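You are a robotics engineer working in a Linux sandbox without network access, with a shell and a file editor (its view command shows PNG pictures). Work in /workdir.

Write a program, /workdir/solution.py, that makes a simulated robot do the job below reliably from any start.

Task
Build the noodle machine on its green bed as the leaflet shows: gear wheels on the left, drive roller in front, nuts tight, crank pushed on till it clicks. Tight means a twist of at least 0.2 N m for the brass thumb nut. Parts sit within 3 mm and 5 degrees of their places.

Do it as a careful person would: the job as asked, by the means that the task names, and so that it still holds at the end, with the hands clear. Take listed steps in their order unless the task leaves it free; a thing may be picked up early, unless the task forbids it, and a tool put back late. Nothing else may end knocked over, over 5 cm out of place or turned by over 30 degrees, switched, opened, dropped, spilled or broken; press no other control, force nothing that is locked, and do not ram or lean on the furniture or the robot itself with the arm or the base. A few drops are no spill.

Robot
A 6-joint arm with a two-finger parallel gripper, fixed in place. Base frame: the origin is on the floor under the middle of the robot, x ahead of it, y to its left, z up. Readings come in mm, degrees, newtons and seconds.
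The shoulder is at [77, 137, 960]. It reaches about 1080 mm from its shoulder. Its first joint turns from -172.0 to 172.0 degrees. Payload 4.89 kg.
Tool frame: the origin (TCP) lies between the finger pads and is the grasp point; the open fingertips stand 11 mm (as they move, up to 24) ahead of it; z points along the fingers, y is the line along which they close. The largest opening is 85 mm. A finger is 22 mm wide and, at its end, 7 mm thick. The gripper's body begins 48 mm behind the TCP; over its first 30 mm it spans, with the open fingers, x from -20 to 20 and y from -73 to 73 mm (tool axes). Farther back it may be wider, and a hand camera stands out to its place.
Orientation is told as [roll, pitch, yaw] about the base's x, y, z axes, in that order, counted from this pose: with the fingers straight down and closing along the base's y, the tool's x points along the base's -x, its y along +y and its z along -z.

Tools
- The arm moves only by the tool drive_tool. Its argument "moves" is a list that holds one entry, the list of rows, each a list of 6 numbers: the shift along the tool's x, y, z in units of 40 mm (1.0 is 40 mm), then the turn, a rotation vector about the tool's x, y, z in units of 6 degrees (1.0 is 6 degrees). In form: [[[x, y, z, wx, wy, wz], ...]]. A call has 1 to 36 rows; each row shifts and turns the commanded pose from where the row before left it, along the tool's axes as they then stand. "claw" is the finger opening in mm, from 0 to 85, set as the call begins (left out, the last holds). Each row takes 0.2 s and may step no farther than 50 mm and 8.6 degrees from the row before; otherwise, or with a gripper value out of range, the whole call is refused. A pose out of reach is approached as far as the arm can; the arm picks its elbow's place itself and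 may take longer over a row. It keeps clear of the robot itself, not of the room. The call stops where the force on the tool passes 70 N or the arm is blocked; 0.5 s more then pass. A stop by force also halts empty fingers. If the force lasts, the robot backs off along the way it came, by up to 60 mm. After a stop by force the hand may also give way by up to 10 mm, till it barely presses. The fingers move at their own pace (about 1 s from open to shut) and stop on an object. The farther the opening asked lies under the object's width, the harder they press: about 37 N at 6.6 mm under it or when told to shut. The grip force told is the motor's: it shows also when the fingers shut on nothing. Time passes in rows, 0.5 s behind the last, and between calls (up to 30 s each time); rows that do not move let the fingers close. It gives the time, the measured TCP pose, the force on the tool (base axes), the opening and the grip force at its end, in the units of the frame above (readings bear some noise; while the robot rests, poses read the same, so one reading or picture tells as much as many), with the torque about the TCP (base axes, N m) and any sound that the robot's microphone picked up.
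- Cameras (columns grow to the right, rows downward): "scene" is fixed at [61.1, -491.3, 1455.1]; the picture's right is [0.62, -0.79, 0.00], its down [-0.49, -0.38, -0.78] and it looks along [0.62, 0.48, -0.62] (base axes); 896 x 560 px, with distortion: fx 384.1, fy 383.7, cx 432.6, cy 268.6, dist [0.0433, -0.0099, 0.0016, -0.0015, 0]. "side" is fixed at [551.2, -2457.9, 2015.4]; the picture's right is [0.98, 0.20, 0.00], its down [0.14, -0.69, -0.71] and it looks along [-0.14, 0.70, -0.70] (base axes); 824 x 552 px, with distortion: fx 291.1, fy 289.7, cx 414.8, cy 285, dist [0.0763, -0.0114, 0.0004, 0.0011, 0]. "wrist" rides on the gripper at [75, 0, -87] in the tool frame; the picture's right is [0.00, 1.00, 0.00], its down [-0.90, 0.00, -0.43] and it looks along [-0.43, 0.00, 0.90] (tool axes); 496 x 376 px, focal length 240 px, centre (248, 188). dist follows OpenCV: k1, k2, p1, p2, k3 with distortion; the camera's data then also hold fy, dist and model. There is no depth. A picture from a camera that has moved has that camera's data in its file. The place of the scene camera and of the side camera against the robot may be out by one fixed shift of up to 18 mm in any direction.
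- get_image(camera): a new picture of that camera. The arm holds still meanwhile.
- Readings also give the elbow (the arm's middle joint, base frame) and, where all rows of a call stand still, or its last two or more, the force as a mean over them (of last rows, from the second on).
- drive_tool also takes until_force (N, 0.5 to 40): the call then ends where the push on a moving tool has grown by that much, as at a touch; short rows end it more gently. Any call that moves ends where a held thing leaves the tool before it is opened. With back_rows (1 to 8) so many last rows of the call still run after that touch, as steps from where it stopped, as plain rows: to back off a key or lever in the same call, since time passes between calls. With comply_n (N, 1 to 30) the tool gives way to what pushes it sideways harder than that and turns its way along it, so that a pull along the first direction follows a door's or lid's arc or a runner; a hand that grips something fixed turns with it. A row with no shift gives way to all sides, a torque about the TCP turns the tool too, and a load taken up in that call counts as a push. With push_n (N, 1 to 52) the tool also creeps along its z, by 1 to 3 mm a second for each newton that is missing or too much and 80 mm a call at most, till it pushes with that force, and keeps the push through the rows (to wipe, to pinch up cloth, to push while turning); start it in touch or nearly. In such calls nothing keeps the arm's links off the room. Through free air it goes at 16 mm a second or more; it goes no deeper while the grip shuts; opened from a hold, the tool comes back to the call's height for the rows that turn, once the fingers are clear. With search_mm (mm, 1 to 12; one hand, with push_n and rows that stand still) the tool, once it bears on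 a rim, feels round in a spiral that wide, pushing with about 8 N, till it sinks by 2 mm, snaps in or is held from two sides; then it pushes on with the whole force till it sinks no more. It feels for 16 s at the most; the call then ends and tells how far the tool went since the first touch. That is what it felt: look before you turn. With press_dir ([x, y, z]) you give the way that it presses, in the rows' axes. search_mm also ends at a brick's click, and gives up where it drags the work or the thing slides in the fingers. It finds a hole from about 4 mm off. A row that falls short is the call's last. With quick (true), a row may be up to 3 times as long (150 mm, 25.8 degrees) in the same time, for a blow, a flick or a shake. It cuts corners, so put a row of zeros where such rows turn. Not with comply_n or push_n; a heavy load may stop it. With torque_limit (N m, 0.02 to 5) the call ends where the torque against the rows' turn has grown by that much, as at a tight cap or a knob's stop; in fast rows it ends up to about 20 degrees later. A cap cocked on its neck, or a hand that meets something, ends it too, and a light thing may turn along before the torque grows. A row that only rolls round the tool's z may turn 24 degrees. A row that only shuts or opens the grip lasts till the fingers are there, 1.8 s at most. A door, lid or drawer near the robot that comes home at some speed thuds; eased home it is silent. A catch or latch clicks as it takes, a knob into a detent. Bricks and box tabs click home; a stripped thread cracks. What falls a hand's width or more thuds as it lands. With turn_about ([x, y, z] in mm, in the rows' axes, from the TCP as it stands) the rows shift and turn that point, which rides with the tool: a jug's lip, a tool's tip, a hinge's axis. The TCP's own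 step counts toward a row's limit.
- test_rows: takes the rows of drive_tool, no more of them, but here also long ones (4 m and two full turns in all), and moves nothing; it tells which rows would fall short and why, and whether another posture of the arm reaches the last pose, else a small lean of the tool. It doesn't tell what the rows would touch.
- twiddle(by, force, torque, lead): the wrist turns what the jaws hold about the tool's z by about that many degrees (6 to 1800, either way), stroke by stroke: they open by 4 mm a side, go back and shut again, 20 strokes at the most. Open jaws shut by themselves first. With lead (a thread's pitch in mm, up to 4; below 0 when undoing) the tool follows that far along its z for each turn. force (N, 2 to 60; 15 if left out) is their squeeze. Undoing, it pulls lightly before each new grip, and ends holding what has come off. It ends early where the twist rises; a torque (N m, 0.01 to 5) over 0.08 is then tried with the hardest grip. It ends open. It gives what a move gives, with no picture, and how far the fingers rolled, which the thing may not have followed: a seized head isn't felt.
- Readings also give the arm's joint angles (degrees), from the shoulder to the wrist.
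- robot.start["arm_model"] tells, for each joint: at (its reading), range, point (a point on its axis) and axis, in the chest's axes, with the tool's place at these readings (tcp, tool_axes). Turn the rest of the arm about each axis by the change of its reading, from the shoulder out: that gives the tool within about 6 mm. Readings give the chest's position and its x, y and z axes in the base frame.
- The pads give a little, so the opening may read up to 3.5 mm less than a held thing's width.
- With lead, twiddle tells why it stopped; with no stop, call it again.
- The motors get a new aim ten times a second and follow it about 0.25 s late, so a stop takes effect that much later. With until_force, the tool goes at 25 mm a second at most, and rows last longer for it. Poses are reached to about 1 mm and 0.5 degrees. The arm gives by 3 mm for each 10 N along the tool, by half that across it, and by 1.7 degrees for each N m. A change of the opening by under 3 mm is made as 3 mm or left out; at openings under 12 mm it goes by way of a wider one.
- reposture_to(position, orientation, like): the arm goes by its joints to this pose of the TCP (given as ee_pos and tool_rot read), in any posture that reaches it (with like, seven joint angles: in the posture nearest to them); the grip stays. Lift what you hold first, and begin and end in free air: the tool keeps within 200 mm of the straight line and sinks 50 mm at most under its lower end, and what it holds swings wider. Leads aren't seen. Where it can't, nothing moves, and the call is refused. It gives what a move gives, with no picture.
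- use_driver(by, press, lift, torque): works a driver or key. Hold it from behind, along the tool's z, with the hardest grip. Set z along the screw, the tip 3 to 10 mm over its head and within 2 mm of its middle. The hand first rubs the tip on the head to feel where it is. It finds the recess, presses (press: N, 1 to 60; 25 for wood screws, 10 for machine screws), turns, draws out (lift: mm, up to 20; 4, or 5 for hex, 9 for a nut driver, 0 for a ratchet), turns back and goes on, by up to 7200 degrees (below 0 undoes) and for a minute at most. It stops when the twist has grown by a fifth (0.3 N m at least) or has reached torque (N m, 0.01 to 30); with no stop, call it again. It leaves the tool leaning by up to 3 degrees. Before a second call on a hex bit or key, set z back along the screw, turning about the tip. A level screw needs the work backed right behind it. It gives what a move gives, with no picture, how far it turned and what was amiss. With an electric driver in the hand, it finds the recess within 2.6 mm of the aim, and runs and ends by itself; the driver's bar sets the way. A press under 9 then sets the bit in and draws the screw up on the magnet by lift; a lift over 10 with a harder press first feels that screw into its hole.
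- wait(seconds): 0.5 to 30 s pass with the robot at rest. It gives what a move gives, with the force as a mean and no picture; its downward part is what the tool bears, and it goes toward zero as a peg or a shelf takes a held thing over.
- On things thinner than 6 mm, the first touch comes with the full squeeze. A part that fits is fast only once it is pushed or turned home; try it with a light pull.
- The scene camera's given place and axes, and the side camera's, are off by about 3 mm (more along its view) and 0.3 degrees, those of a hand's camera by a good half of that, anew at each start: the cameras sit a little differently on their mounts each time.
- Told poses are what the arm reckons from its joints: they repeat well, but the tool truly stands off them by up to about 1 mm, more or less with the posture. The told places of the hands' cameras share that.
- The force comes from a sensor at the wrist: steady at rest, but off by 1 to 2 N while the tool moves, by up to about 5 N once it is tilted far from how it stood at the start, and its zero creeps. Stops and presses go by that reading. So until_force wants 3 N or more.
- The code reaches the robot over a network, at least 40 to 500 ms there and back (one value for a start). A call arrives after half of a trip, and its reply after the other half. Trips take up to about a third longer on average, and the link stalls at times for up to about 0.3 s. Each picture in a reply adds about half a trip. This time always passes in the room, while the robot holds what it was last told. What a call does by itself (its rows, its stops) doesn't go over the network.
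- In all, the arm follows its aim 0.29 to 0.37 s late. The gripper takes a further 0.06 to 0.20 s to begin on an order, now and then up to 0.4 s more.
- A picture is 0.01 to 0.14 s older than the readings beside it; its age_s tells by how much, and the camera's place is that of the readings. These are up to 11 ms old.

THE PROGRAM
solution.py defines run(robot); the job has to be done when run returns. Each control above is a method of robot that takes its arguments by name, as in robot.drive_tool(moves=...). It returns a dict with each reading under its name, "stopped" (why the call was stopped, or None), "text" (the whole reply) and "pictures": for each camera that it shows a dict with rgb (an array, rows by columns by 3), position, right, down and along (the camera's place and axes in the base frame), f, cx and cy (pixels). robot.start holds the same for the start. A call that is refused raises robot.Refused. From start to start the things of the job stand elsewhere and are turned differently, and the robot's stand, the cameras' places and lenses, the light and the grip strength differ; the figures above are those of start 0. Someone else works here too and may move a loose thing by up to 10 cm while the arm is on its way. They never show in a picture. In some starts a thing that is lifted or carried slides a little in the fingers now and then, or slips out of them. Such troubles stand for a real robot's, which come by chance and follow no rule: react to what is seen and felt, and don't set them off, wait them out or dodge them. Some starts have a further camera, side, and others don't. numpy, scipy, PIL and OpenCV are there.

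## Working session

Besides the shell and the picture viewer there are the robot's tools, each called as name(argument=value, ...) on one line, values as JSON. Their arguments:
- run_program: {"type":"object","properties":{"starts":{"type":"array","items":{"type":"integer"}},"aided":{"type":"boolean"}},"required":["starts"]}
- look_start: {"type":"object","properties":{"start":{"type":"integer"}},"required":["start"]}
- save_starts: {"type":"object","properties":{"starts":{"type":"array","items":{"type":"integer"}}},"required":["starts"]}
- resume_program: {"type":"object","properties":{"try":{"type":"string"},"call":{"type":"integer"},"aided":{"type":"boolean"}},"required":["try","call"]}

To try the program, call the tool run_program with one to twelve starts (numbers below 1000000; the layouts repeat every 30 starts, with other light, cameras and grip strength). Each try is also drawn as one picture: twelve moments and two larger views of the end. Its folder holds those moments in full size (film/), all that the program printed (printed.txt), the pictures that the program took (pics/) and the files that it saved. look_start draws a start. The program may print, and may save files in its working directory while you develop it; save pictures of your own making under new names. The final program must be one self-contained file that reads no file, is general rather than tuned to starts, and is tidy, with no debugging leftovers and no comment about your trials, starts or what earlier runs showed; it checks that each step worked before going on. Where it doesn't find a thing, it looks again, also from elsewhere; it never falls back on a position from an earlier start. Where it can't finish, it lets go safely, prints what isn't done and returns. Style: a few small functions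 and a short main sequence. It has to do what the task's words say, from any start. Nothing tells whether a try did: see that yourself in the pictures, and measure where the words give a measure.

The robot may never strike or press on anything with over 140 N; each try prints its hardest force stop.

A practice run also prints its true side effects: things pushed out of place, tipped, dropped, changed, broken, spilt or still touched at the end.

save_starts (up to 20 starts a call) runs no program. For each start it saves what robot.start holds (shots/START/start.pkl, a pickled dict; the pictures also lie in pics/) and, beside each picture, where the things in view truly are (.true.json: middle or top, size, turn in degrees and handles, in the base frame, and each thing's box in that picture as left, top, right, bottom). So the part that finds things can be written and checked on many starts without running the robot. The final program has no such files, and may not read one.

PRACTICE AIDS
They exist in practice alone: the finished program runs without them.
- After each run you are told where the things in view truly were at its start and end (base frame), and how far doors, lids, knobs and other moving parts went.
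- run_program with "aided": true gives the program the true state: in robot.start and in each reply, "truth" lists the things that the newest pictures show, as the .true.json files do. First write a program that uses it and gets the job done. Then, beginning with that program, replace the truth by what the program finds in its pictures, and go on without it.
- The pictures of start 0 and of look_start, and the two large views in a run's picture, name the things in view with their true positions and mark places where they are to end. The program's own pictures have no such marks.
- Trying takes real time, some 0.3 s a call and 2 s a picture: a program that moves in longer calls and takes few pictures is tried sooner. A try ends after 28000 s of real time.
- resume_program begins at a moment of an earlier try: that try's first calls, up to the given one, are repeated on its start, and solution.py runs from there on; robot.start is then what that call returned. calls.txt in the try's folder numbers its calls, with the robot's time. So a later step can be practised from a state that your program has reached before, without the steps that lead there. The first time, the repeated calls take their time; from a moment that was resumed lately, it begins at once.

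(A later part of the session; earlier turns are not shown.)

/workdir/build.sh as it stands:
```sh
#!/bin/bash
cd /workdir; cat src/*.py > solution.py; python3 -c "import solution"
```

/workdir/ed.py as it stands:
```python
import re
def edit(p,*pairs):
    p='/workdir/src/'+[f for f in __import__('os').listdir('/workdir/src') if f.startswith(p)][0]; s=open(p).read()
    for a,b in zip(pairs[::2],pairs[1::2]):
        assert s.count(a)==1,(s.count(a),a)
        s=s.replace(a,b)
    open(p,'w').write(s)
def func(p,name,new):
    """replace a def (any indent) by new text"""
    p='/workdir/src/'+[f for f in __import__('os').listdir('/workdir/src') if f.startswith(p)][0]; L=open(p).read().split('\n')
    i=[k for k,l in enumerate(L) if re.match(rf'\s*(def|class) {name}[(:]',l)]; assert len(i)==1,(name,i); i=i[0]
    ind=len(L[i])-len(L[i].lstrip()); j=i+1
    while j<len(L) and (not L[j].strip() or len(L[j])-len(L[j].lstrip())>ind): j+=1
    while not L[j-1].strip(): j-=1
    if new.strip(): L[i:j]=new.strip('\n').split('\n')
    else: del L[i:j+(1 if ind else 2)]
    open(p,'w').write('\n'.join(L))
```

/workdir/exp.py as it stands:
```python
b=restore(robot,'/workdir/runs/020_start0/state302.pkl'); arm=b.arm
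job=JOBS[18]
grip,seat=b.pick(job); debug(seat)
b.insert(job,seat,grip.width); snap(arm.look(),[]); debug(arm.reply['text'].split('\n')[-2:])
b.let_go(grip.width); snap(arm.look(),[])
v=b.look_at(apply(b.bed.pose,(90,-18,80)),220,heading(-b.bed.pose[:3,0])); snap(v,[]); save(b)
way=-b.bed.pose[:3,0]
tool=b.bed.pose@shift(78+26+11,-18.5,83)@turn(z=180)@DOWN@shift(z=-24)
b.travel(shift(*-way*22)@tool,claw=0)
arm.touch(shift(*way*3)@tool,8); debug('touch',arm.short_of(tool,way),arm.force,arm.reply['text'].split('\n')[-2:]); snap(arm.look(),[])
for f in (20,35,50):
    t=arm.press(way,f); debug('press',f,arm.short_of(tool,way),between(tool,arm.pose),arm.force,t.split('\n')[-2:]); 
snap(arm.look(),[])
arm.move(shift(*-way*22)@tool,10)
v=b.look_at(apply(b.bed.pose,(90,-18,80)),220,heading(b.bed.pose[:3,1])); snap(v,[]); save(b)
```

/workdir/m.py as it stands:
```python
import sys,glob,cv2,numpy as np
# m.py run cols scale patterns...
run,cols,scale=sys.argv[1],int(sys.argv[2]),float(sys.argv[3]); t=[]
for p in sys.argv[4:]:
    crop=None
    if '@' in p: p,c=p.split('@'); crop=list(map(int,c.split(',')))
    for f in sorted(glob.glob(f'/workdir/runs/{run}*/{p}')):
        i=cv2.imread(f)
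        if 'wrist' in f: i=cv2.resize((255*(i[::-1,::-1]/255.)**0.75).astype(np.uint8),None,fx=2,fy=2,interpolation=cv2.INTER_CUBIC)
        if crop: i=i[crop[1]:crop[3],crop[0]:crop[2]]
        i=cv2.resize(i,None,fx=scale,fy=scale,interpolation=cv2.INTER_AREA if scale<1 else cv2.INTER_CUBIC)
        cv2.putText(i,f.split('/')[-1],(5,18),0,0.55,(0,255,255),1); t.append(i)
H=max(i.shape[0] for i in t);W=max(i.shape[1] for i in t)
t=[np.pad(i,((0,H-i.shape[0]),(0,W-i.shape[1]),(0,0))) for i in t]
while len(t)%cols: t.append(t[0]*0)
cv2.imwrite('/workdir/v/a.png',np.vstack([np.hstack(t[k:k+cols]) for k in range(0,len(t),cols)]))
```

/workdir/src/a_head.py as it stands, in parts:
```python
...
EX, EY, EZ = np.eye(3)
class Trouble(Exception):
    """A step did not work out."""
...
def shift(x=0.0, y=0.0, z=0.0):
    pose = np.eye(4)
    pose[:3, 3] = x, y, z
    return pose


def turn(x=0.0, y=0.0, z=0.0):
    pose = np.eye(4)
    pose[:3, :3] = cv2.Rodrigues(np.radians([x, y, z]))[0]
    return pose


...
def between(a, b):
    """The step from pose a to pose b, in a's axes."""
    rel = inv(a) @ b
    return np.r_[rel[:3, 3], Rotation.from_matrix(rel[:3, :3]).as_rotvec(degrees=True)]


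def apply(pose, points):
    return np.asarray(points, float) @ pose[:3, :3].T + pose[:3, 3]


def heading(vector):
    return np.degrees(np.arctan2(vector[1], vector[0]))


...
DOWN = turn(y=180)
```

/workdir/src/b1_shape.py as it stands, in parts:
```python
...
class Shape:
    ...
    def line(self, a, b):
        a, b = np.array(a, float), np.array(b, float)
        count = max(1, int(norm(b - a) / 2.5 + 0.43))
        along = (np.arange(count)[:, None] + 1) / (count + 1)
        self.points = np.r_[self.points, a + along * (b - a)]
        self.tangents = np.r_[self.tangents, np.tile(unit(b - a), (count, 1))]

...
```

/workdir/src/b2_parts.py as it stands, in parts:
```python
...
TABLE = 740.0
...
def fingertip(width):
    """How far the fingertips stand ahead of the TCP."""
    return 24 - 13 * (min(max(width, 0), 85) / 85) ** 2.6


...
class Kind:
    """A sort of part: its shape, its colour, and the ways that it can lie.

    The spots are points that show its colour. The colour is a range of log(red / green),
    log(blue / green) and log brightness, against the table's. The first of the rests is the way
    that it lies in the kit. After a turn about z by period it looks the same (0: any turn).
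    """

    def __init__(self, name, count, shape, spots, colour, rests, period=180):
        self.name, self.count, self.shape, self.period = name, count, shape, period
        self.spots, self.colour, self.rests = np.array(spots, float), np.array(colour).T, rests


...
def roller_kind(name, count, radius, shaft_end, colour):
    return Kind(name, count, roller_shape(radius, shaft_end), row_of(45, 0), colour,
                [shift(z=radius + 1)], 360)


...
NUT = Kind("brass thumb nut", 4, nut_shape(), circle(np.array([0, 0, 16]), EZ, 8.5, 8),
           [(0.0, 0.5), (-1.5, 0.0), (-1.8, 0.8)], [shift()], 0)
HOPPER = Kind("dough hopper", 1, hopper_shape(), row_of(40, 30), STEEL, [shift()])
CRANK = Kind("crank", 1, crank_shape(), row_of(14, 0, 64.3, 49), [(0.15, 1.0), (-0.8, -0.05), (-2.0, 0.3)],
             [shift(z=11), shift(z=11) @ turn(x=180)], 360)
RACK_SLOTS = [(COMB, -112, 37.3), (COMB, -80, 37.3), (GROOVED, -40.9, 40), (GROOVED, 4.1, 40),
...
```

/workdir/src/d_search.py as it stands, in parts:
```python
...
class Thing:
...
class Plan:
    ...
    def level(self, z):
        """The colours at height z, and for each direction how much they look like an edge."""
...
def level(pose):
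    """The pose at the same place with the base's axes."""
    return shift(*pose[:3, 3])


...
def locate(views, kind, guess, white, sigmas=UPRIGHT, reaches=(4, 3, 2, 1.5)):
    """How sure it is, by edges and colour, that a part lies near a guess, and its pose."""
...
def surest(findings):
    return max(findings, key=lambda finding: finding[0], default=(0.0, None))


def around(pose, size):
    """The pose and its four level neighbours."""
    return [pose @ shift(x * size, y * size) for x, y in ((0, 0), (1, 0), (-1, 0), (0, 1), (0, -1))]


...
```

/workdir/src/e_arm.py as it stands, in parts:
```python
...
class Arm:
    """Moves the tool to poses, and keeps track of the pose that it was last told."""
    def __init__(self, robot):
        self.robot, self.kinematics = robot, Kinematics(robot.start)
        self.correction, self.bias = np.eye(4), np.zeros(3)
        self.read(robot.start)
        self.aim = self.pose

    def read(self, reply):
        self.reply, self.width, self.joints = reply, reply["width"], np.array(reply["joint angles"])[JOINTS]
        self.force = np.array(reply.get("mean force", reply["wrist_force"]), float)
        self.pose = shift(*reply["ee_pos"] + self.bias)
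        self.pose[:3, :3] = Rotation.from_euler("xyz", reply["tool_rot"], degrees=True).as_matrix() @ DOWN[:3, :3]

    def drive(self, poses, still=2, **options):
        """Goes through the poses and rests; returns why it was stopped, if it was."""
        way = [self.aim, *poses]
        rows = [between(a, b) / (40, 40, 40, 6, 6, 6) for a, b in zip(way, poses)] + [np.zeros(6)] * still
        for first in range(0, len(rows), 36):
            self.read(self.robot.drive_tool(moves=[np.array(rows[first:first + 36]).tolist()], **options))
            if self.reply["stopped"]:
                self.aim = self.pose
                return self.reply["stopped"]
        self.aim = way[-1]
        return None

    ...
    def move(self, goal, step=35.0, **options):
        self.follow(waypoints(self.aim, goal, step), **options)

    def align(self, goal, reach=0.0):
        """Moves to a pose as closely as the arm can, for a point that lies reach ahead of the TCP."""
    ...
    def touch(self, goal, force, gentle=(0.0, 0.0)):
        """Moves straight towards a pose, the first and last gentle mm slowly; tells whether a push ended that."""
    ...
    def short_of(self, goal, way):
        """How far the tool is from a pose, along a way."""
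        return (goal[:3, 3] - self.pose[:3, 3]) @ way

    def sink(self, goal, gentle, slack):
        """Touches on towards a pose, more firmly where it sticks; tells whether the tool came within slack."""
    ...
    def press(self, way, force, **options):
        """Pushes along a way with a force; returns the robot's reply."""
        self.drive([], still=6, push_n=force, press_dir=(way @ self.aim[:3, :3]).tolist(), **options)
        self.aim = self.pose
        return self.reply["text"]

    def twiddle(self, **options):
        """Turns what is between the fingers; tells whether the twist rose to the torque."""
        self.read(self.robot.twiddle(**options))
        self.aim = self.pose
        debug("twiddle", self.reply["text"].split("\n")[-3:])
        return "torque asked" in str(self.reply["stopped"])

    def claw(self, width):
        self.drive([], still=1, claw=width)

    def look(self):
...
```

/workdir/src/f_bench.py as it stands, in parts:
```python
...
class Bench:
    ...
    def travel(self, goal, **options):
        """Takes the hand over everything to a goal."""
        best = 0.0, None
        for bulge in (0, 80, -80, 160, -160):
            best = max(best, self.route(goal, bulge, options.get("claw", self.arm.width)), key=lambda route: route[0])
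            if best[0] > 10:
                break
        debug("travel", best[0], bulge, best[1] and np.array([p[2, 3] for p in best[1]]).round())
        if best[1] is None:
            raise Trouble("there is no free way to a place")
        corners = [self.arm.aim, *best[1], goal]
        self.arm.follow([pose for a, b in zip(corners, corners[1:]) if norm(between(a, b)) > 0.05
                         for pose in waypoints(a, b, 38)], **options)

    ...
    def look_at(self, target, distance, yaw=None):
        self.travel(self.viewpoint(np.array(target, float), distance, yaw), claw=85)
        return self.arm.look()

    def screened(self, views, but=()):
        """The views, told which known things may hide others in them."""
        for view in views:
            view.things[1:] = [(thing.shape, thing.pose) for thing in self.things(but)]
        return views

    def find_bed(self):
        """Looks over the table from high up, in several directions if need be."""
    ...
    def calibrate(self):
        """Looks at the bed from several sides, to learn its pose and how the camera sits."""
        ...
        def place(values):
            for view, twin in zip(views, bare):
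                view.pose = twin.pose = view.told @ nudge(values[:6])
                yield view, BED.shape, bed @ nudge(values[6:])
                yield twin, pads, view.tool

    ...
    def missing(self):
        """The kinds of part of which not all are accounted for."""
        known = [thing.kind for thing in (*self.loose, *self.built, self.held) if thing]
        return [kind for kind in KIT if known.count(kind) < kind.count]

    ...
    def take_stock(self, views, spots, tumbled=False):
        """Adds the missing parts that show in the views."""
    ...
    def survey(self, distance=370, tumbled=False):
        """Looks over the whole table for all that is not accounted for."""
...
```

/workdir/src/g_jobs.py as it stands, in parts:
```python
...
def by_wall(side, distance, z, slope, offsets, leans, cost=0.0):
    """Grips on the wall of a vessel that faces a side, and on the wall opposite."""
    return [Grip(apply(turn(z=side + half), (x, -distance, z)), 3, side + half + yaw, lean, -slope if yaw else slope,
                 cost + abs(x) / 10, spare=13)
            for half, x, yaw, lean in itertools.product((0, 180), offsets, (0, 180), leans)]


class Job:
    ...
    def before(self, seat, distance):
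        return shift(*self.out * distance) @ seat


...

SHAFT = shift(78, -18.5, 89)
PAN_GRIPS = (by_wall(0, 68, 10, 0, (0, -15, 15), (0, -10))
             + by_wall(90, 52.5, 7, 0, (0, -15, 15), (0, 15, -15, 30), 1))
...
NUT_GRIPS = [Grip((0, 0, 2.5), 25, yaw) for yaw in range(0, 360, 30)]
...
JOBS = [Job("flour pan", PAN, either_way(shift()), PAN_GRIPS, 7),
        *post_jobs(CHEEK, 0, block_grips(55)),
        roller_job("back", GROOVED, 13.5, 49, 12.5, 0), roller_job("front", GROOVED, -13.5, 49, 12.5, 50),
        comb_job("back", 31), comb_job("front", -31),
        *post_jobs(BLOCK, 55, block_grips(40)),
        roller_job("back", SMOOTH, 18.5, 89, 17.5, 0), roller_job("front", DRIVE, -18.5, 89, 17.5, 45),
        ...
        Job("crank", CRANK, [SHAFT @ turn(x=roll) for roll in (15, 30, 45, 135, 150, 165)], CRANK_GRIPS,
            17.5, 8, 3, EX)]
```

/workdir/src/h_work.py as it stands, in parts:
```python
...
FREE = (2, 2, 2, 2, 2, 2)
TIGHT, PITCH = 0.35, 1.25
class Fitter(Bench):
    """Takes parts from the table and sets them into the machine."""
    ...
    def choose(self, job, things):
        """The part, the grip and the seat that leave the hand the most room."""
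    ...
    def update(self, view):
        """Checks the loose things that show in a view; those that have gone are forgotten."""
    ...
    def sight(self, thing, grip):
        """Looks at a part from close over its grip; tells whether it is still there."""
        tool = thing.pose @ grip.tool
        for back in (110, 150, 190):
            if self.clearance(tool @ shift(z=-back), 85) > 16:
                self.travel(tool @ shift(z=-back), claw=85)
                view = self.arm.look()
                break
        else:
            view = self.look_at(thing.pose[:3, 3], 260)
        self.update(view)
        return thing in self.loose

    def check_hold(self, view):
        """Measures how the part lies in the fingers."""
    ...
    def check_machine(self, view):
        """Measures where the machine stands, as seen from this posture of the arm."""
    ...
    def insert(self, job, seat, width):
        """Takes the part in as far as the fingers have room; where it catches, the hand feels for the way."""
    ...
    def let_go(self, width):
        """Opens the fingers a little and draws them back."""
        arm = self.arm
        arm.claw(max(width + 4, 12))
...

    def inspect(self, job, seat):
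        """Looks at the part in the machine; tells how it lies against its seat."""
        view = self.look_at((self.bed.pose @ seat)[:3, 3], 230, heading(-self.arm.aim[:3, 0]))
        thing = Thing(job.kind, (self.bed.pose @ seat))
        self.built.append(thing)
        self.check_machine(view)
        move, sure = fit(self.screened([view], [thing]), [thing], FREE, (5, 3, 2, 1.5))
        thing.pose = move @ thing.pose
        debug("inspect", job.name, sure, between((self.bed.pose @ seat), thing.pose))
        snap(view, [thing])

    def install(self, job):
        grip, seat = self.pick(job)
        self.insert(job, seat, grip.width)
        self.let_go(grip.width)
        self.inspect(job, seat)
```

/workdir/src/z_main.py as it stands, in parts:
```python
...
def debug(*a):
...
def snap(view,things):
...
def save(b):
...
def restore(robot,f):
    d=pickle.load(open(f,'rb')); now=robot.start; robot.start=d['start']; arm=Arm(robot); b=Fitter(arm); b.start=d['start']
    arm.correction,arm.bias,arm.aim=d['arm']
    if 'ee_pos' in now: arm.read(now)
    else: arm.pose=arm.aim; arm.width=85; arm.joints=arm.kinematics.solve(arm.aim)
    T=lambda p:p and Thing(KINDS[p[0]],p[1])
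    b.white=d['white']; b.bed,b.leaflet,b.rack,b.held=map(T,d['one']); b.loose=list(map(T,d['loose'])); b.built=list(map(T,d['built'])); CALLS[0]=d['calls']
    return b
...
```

View /workdir/v/a.png

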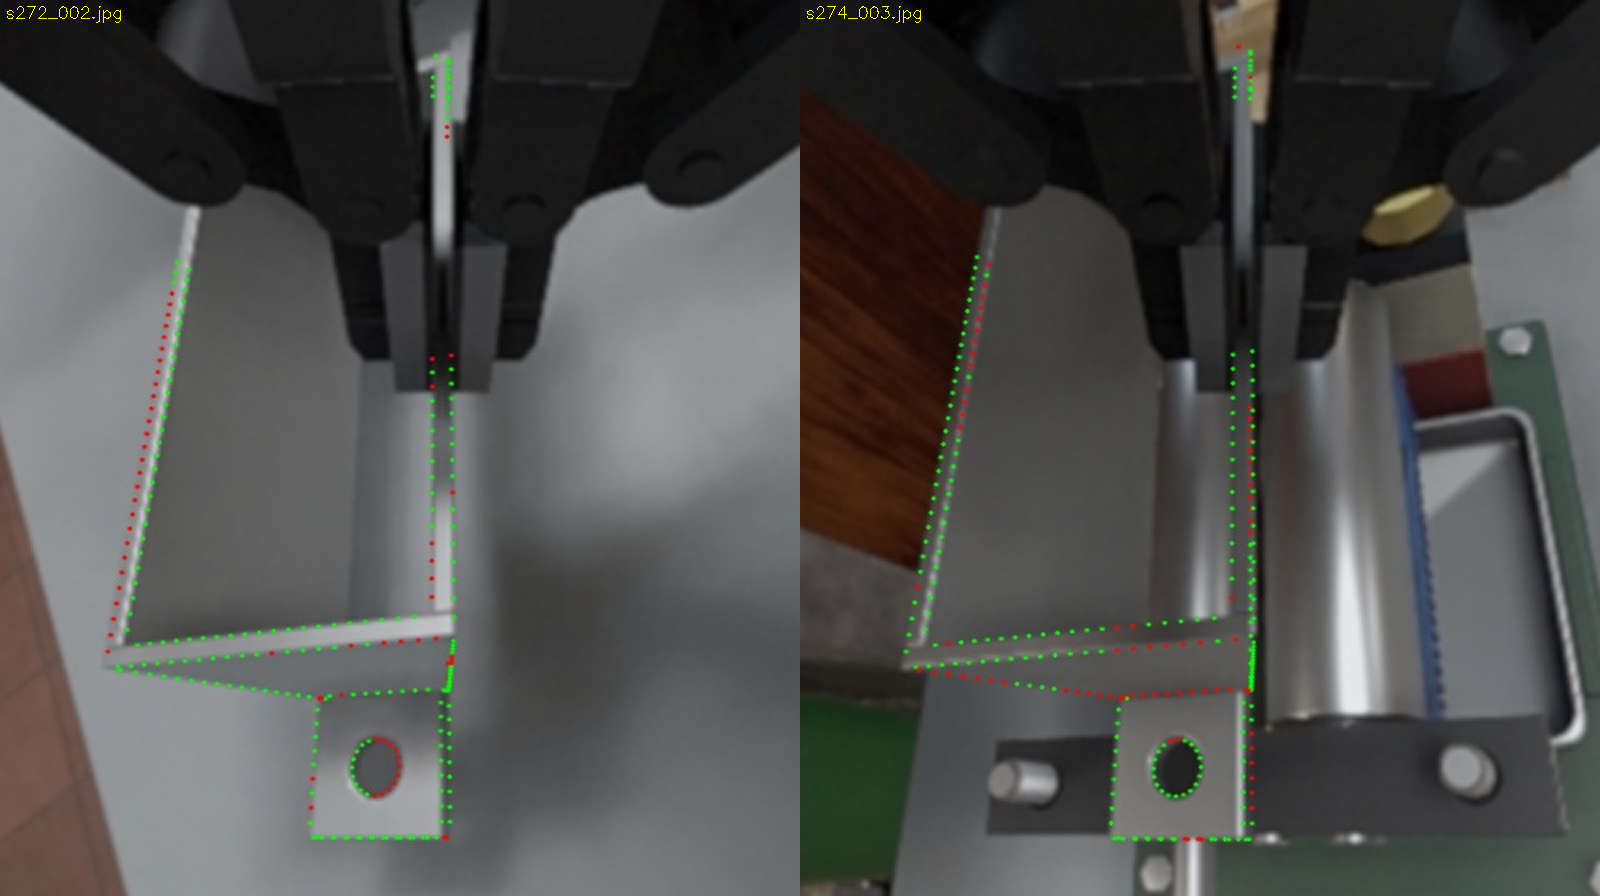

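```bash
cd /workdir && python3 - <<'E'
from ed import *
edit('z_',"    if 'ee_pos' in now: arm.read(now)\n","    if 'ee_pos' in now:\n        arm.read(now); assert norm(between(arm.aim,arm.pose))<3,'replay differs'\n")
E
./build.sh; sed -i '1,2c\
b=restore(robot,"/workdir/runs/016_start0/state265.pkl"); arm=b.arm\
for i,k in ((1,1),(-1,-1),(1,-1)): b.built.append(Thing(NUT,b.bed.pose@shift(66*i,46*k,109)))\
b.built.append(Thing(HOPPER,b.bed.pose@shift(0,0,109)))\
job=JOBS[18]' exp.py; head -6 exp.py
```

```text
b=restore(robot,"/workdir/runs/016_start0/state265.pkl"); arm=b.arm
for i,k in ((1,1),(-1,-1),(1,-1)): b.built.append(Thing(NUT,b.bed.pose@shift(66*i,46*k,109)))
b.built.append(Thing(HOPPER,b.bed.pose@shift(0,0,109)))
job=JOBS[18]
grip,seat=b.pick(job); debug(seat)
b.insert(job,seat,grip.width); snap(arm.look(),[]); debug(arm.reply['text'].split('\n')[-2:])
```

resume_program(try="016_start0", call=265)

```text
start 0: the program ran to its end; ended at 747 s after 29 calls; force stops 0; side effects: none; picture: runs/022_start0/film.png
truly, at the start (base frame, mm): flour pan middle [772.0, -282.0, 751.0], turned -43.0 degrees; side cheek middle [430.0, -232.0, 768.0], turned 109.0 degrees; bearing block middle [530.0, -99.0, 760.0], turned 47.0 degrees; top bar middle [547.0, -263.0, 752.0], turned 30.0 degrees; side cheek middle [665.0, -341.0, 768.0], turned -53.0 degrees; bearing block middle [642.0, -411.0, 760.0], turned -47.0 degrees; top bar middle [571.0, -402.0, 752.0], turned -42.0 degrees; noodle comb middle [714.0, 117.0, 773.0], turned -128.0 degrees; noodle comb middle [740.0, 97.0, 773.0], turned -128.0 degrees; grooved roller middle [773.0, 77.0, 780.0], turned -38.0 degrees; grooved roller middle [809.0, 50.0, 780.0], turned -38.0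 degrees; long drive roller middle [843.0, 12.0, 780.0], turned -38.0 degrees; short smooth roller middle [891.0, -13.0, 780.0], turned -38.0 degrees; dough hopper middle [1065.0, -174.0, 760.0], turned 104.0 degrees; brass thumb nut middle [379.0, -301.0, 748.0], turned -157.0 degrees; brass thumb nut middle [479.0, -341.0, 748.0], turned -160.0 degrees
truly, at the end (base frame, mm): flour pan middle [661.0, -139.0, 765.0], turned 45.0 degrees; side cheek middle [707.0, -91.0, 781.0], turned 135.0 degrees; bearing block middle [614.0, -185.0, 829.0], turned -45.0 degrees; top bar middle [708.0, -91.0, 861.0], turned -45.0 degrees; side cheek middle [614.0, -184.0, 782.0], turned -45.0 degrees; bearing block middle [708.0, -91.0, 829.0], turned -45.0 degrees; top bar middle [614.0, -185.0, 861.0], turned -45.0 degrees; noodle comb middle [682.0, -160.0, 793.0], turned -135.0 degrees; noodle comb middle [639.0, -115.0, 793.0], turned -135.0 degrees; grooved roller middle [673.0, -143.0, 803.0], turned -45.0 degrees; grooved roller middle [654.0, -125.0, 803.0], turned -45.0 degrees; long drive roller middle [646.0, -126.0, 843.0], turned 135.0 degrees; short smooth roller middle [678.0, -147.0, 843.0], turned -45.0 degrees; dough hopper middle [1065.0, -174.0, 760.0], turned 104.0 degrees; brass thumb nut middle [740.0, -124.0, 871.0], turned 141.0 degrees; brass thumb nut middle [479.0, -341.0, 748.0], turned -160.0 degrees
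real 97
```

```bash
cd /workdir && cat runs/022_start0/log.txt | grep -v '^  \|travel\|  see' | cut -c1-260; python3 m.py 022_start0 4 0.42 's*.jpg'
```

```text
[265] choose 4.08 0.0 [22.   30.   19.97] [ 0.  0. -1.]
[267] choose 4.08 0.0 [22.   30.   19.97] [ 0.  0. -1.]
[270] gripped 8.1 [0.69 0.07 0.31] [-0.26  0.54 -0.1  -0.3  -0.3   0.42]
[272] hold 0.72 [ 0.39  0.12  0.45 -0.26  0.1  -0.38] 8.1 [ 0.51  0.15 -1.12]
[272] [[  1.     0.     0.    78.  ]
 [  0.     0.87  -0.5  -18.5 ]
 [  0.     0.5    0.87  89.  ]
 [  0.     0.     0.     1.  ]]
[274] hold 0.77 [ 0.14  0.06 -0.19 -0.42 -0.5  -0.22] 8.1 [ 2.8  -0.33 -1.63]
[274] machine 0.35 [ 0.23  0.01 -0.03  0.   -0.   -0.04]
[277] fall 3.0 [ 0.28  0.37 -0.45 -0.37  0.21  0.28]
[278] lowered 0.38 [ 0.47 -1.47 -1.72] False
[279] ['chest axes: [[1.0, 0.0, 0.0], [0.0, 1.0, 0.0], [0.0, 0.0, 1.0]]', 'heard: snap']
[284] SAVED
[286] touch 1.57 [-7.01 -7.35  0.47] ['chest axes: [[1.0, 0.0, 0.0], [0.0, 1.0, 0.0], [0.0, 0.0, 1.0]]', "stopped in row 7: the force on the tool changed by as much as was asked; the commanded pose now lies on the row's line, as far along as the tool got"]
[288] press 20 1.01 [ 1.01  0.75 -0.18 -0.12  0.9  -0.08] [-12.23 -12.58   0.05] ['chest position: [-0.3, -0.3, 960.0]', 'chest axes: [[1.0, 0.0, 0.0004], [0.0, 1.0, 0.0004], [-0.0004, -0.0004, 1.0]]']
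[289] press 35 0.16 [ 0.16  0.75 -0.68 -0.12  1.3   0.02] [-22.56 -22.38   0.15] ['chest position: [-0.5, -0.5, 960.0]', 'chest axes: [[1.0, 0.0, 0.0006], [0.0, 1.0, 0.0006], [-0.0006, -0.0006, 1.0]]']
[290] press 50 -0.34 [-0.34  0.82 -0.78 -0.32  1.8   0.13] [-35.34 -31.38   0.86] ['chest position: [-0.8, -0.6, 959.9]', 'chest axes: [[1.0, 0.0, 0.001], [0.0, 1.0, 0.0008], [-0.001, -0.0008, 1.0]]']
[294] SAVED
```

View /workdir/v/a.png

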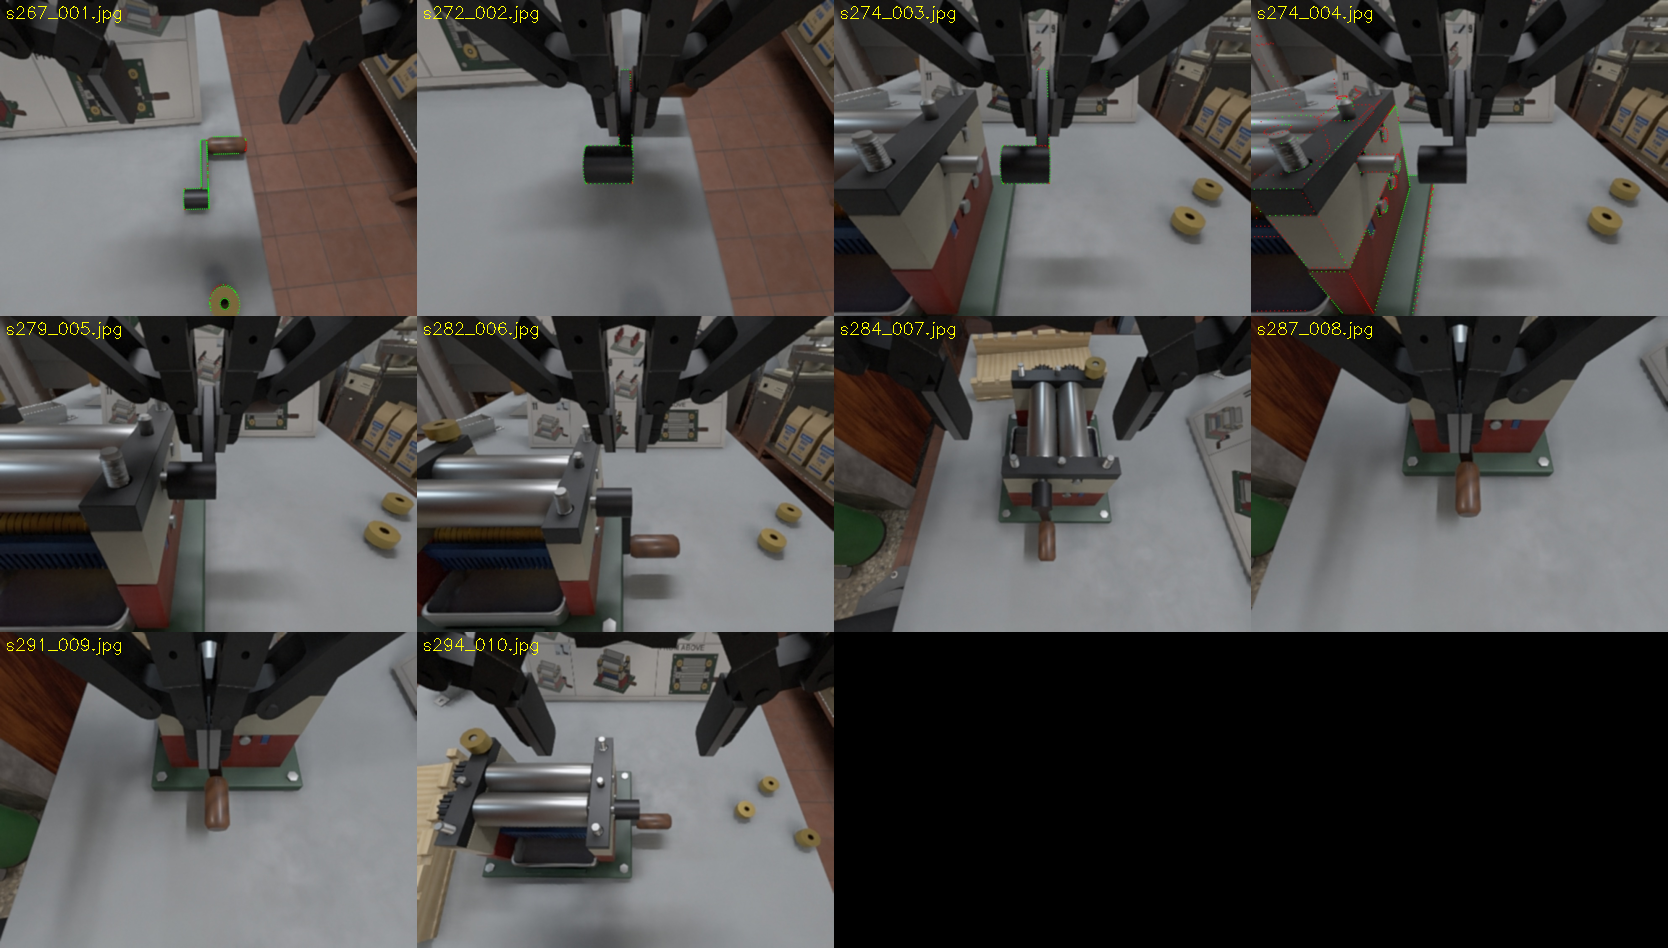

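```bash
cd /workdir && python3 - <<'E'
from ed import *
edit('g_',"SHAFT = shift(78,","SHAFT = shift(79.5,","17.5, 8, 3, EX","16, 6, 0, EX")
edit('e_',"        self.correction, self.bias = np.eye(4), np.zeros(3)\n","        self.correction, self.bias = np.eye(4), np.zeros(3)\n        self.heard, self.grasp = \"\", 0.0\n",
"""        self.force = np.array(reply.get("mean force", reply["wrist_force"]), float)
""","""        self.force = np.array(reply.get("mean force", reply["wrist_force"]), float)
        self.heard += "".join(line for line in reply["text"].splitlines() if line.startswith("heard"))
""",
"""            if self.reply["stopped"]:
                self.aim = self.pose
""","""            if self.width < 0.6 * self.grasp:
                self.aim, self.grasp = self.pose, 0.0
                raise Trouble("a part has slipped out of the fingers")
            if self.reply["stopped"]:
                self.aim = self.pose
""",
'''"""Pushes along a way with a force; returns the robot's reply."""''','''"""Pushes along a way with a force."""''','''        return self.reply["text"]
''','',
"""        self.drive([], still=1, claw=width)
""","""        self.grasp = 0.0
        self.drive([], still=1, claw=width)
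""")
func('h_','pick','''
    def pick(self, thing, grip):
        """Takes hold of a part and lifts it a little."""
        arm, tool = self.arm, thing.pose @ grip.tool
        self.travel(tool @ shift(z=-35), claw=grip.opening)
        reached = arm.sink(tool, (0, 0), 1.5)
        if reached:
            arm.claw(0)
        debug("gripped", arm.width, arm.force, between(tool, arm.pose))
        if not (reached and max(1, grip.width - 3.5) < arm.width < grip.width + 2):
            self.let_go(grip.opening - 4)
            raise Trouble(f"the fingers did not close on the {thing.kind.name}")
        self.loose.remove(thing)
        self.held, arm.grasp = Thing(thing.kind, inv(tool) @ thing.pose), arm.width
        arm.move(shift(z=15) @ tool, 6)
        self.check_hold(arm.look())
''')
func('h_','inspect','''
    def inspect(self, job, seat):
        """Looks where a part was let go, from a second side if it is not clearly in its seat."""
        views, yaw = [], heading(-self.arm.aim[:3, 0])
        if job.kind is CRANK:
            seat, yaw = SHAFT @ turn(x=-90), heading(self.bed.pose[:3, 1])
        for swing in (0, 70):
            views.append(self.look_at(apply(self.bed.pose @ seat, (0, 0, 0)), 230, yaw + swing))
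            self.check_machine(views[-1])
            guesses = [guess for height in np.arange(job.stop, min(job.entry, 14) + 1, 3.5)
                       for guess in around(self.bed.pose @ job.before(seat, height), 4)]
            if job.kind is CRANK:
                guesses = [self.bed.pose @ SHAFT @ shift(x) @ turn(x=roll) for x in (1, 5) for roll in range(0, 360, 6)]
            findings = [locate(self.screened(views), job.kind, guess, self.white, FREE, (5, 3, 2, 1.5))
                        for guess in guesses]
            sure, pose = surest((sure + 0.08 * (self.misfit(job, pose) < 1), pose) for sure, pose in findings)
            debug("inspect", job.name, sure, self.misfit(job, pose), between(self.bed.pose @ seat, pose))
            snap(views[-1], [Thing(job.kind, pose)])
            if sure > 0.5 and self.misfit(job, pose) < 0.8:
                break
        if sure > 0.36:
            self.loose.append(Thing(job.kind, pose))

    def misfit(self, job, pose):
        """How far a part is from where it slides to by itself; 1 is the most that counts as in place."""
        errors = []
        for seat in job.seats:
            target, axis = self.bed.pose @ job.before(seat, job.stop), job.kind.axis
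            angle = norm(between(target, pose)[3:]) if axis is None else np.degrees(norm((target - pose)[:3, axis]))
            errors.append(max(norm(between(target, pose)[:3]) / 3, angle / 4))
        return min(errors)
''')
func('h_','install','''
    def set_in(self, job):
        """Takes a part for a job, sets it into the machine and looks how it lies there."""
        things = [thing for thing in self.loose if thing.kind is job.kind]
        thing, grip, seat = self.choose(job, [thing for thing in things if self.on_bed(thing.pose)] or things)
        if not self.sight(thing, grip):
            raise Trouble(f"the {job.kind.name} is not where it was")
        thing, grip, seat = self.choose(job, [thing])
        self.pick(thing, grip)
        self.arm.heard = ""
        self.insert(job, seat, grip.width)
        if job.kind is CRANK and "snap" not in self.arm.heard:
            self.arm.press(-self.bed.pose[:3, 0], 20)
            self.arm.touch(shift(*self.bed.pose[:3, 0] * 1.5) @ self.arm.aim, 30)
        self.let_go(grip.width)
        self.inspect(job, seat)

    def on_bed(self, pose):
        return np.all(np.abs(apply(inv(self.bed.pose), pose[:3, 3])[:2]) < (100, 82))

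    def screw_down(self, job, nut):
        """Turns a nut that sits on its post till it is tight, and checks that it is down."""
        arm, seat, height = self.arm, self.bed.pose @ job.seats[0], job.stop
        yaw = turn(z=arm.kinematics.bearing(seat[:3, 3]))
        self.travel(level(seat) @ shift(z=height + 35) @ yaw @ NUT_GRIPS[0].tool, claw=36)
        for _ in range(6):
            arm.align(level(seat) @ shift(z=height + 0.5) @ turn(z=heading(-arm.pose[:3, 0])) @ NUT_GRIPS[0].tool)
            tight = arm.twiddle(by=900, force=15, torque=TIGHT, lead=PITCH)
            view = self.screened([arm.look()], [nut])
            _, nut.pose = surest(locate(view, NUT, shift(z=z) @ seat, self.white, (0.5, 0.5, 2, 0.01, 0.01, 0.01))
                                 for z in (0, 3, 6, 9))
            height = max(0, nut.pose[2, 3] - seat[2, 3])
            debug("nut", height, _)
            if tight:
                break
        arm.move(shift(z=40) @ arm.aim, 12)
        if not tight or height > 1.8:
            raise Trouble(f"the {job.name} does not screw down")

    def push_home(self):
        """Pushes on the crank's hub with the shut fingers till it clicks."""
        arm, way = self.arm, -self.bed.pose[:3, 0]
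        tool = self.bed.pose @ SHAFT @ shift(26 + 11, 0, -6) @ turn(z=180) @ DOWN @ shift(z=-fingertip(0))
        self.travel(shift(*-way * 25) @ tool, claw=0)
        arm.touch(shift(*way * 3) @ tool, 8)
        for force in (20, 35, 50):
            if "snap" not in arm.heard:
                arm.press(way, force)
        debug("pushed", arm.heard, arm.short_of(tool, way))
        arm.move(shift(*-way * 25) @ tool, 10)
        if "snap" not in arm.heard:
            raise Trouble("the crank does not click")

    def put_down(self, rest):
        """Sets the held part down on a free spot of the table."""
        raise Trouble("put down")

    def find_lost(self, kind, spot):
        """Looks for a part round the spot where it was last known, then on the whole table."""
        spot = np.r_[spot[:2], TABLE + 10]
        bearing = self.arm.kinematics.bearing(spot)
        views = [self.look_at(spot, 340, bearing + swing) for swing in (-35, 35)]
        for view in views:
            self.update(view)
        self.take_stock(views, [spot, spot], tumbled=True)
        for distance in (370, 300):
            if not any(thing.kind is kind for thing in self.loose):
                self.survey(distance, tumbled=True)
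        if not any(thing.kind is kind for thing in self.loose):
            raise Trouble(f"no {kind.name} is to be found")

    def complete(self, job):
        """Does a step of the leaflet, again if need be, till its part is seen in place."""
        for _ in range(6):
            try:
                if not any(thing.kind is job.kind for thing in self.loose):
                    self.find_lost(job.kind, self.arm.pose[:3, 3])
                if not self.placed(job):
                    self.set_in(job)
                for thing in self.placed(job)[:1]:
                    if job.kind is NUT:
                        self.screw_down(job, thing)
                    if job.kind is CRANK and "snap" not in self.arm.heard:
                        self.push_home()
                    self.loose.remove(thing)
                    self.built.append(thing)
                    return
            except Trouble as trouble:
                debug("TROUBLE", job.name, trouble, self.arm.pose[:3, 3], self.arm.width)
                if self.held and self.arm.grasp:
                    self.put_down(self.held.kind.rests[0])
                self.held = None
                if job.kind in self.missing():
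                    self.find_lost(job.kind, self.arm.pose[:3, 3])
        raise Trouble(f"the {job.name} could not be fitted")

    def placed(self, job):
        return [thing for thing in self.loose if thing.kind is job.kind and self.misfit(job, thing.pose) < 1]
''')
edit('h_','''        return thing in self.loose
''','''        return thing in self.loose
''')
edit('b2','''After a turn about z by period it looks the same (0: any turn).
''','''After a turn about z by period it looks the same (0: any turn).
    A part that may turn freely in the machine has an axis.
''',"colour, rests, period=180):\n        self.name, self.count, self.shape, self.period = name, count, shape, period","colour, rests, period=180, axis=None):\n        self.name, self.count, self.shape, self.period, self.axis = name, count, shape, period, axis",
"[shift(z=radius + 1)], 360)","[shift(z=radius + 1)], 360, 0)","[shift()], 0)","[shift()], 0, 2)","turn(x=180)], 360)","turn(x=180)], 360, 0)")
edit('g_',"by_wall(0, 68, 10, 0,","by_wall(0, 68, 10.5, 0,")
edit('f_',"debug(\"travel\", best[0], bulge, best[1] and np.array([p[2, 3] for p in best[1]]).round())","if best[0] < 12 or bulge: debug(\"travel\", best[0], bulge, best[1] and np.array([p[2, 3] for p in best[1]]).round())")
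E
./build.sh; cat > exp.py <<'E'
b=Fitter(Arm(robot)); b.start=robot.start
b.find_bed(); b.calibrate(); b.survey(); save(b)
for job in JOBS:
    debug('=====',job.name); b.complete(job); save(b)
debug('ALL DONE'); print('ALL DONE')
E
cat > st.sh <<'E'
#!/bin/bash
# summary of runs
for d in /workdir/runs/$1_*; do echo "## $(basename $d) jobs=$(grep -c ===== $d/log.txt) $(tail -1 $d/log.txt | cut -c1-140)"; grep -a 'TROUBLE\|searched\|pushed\|NOTE' $d/log.txt | cut -c1-170; done
E
chmod +x st.sh
```

```text
(no output)
```

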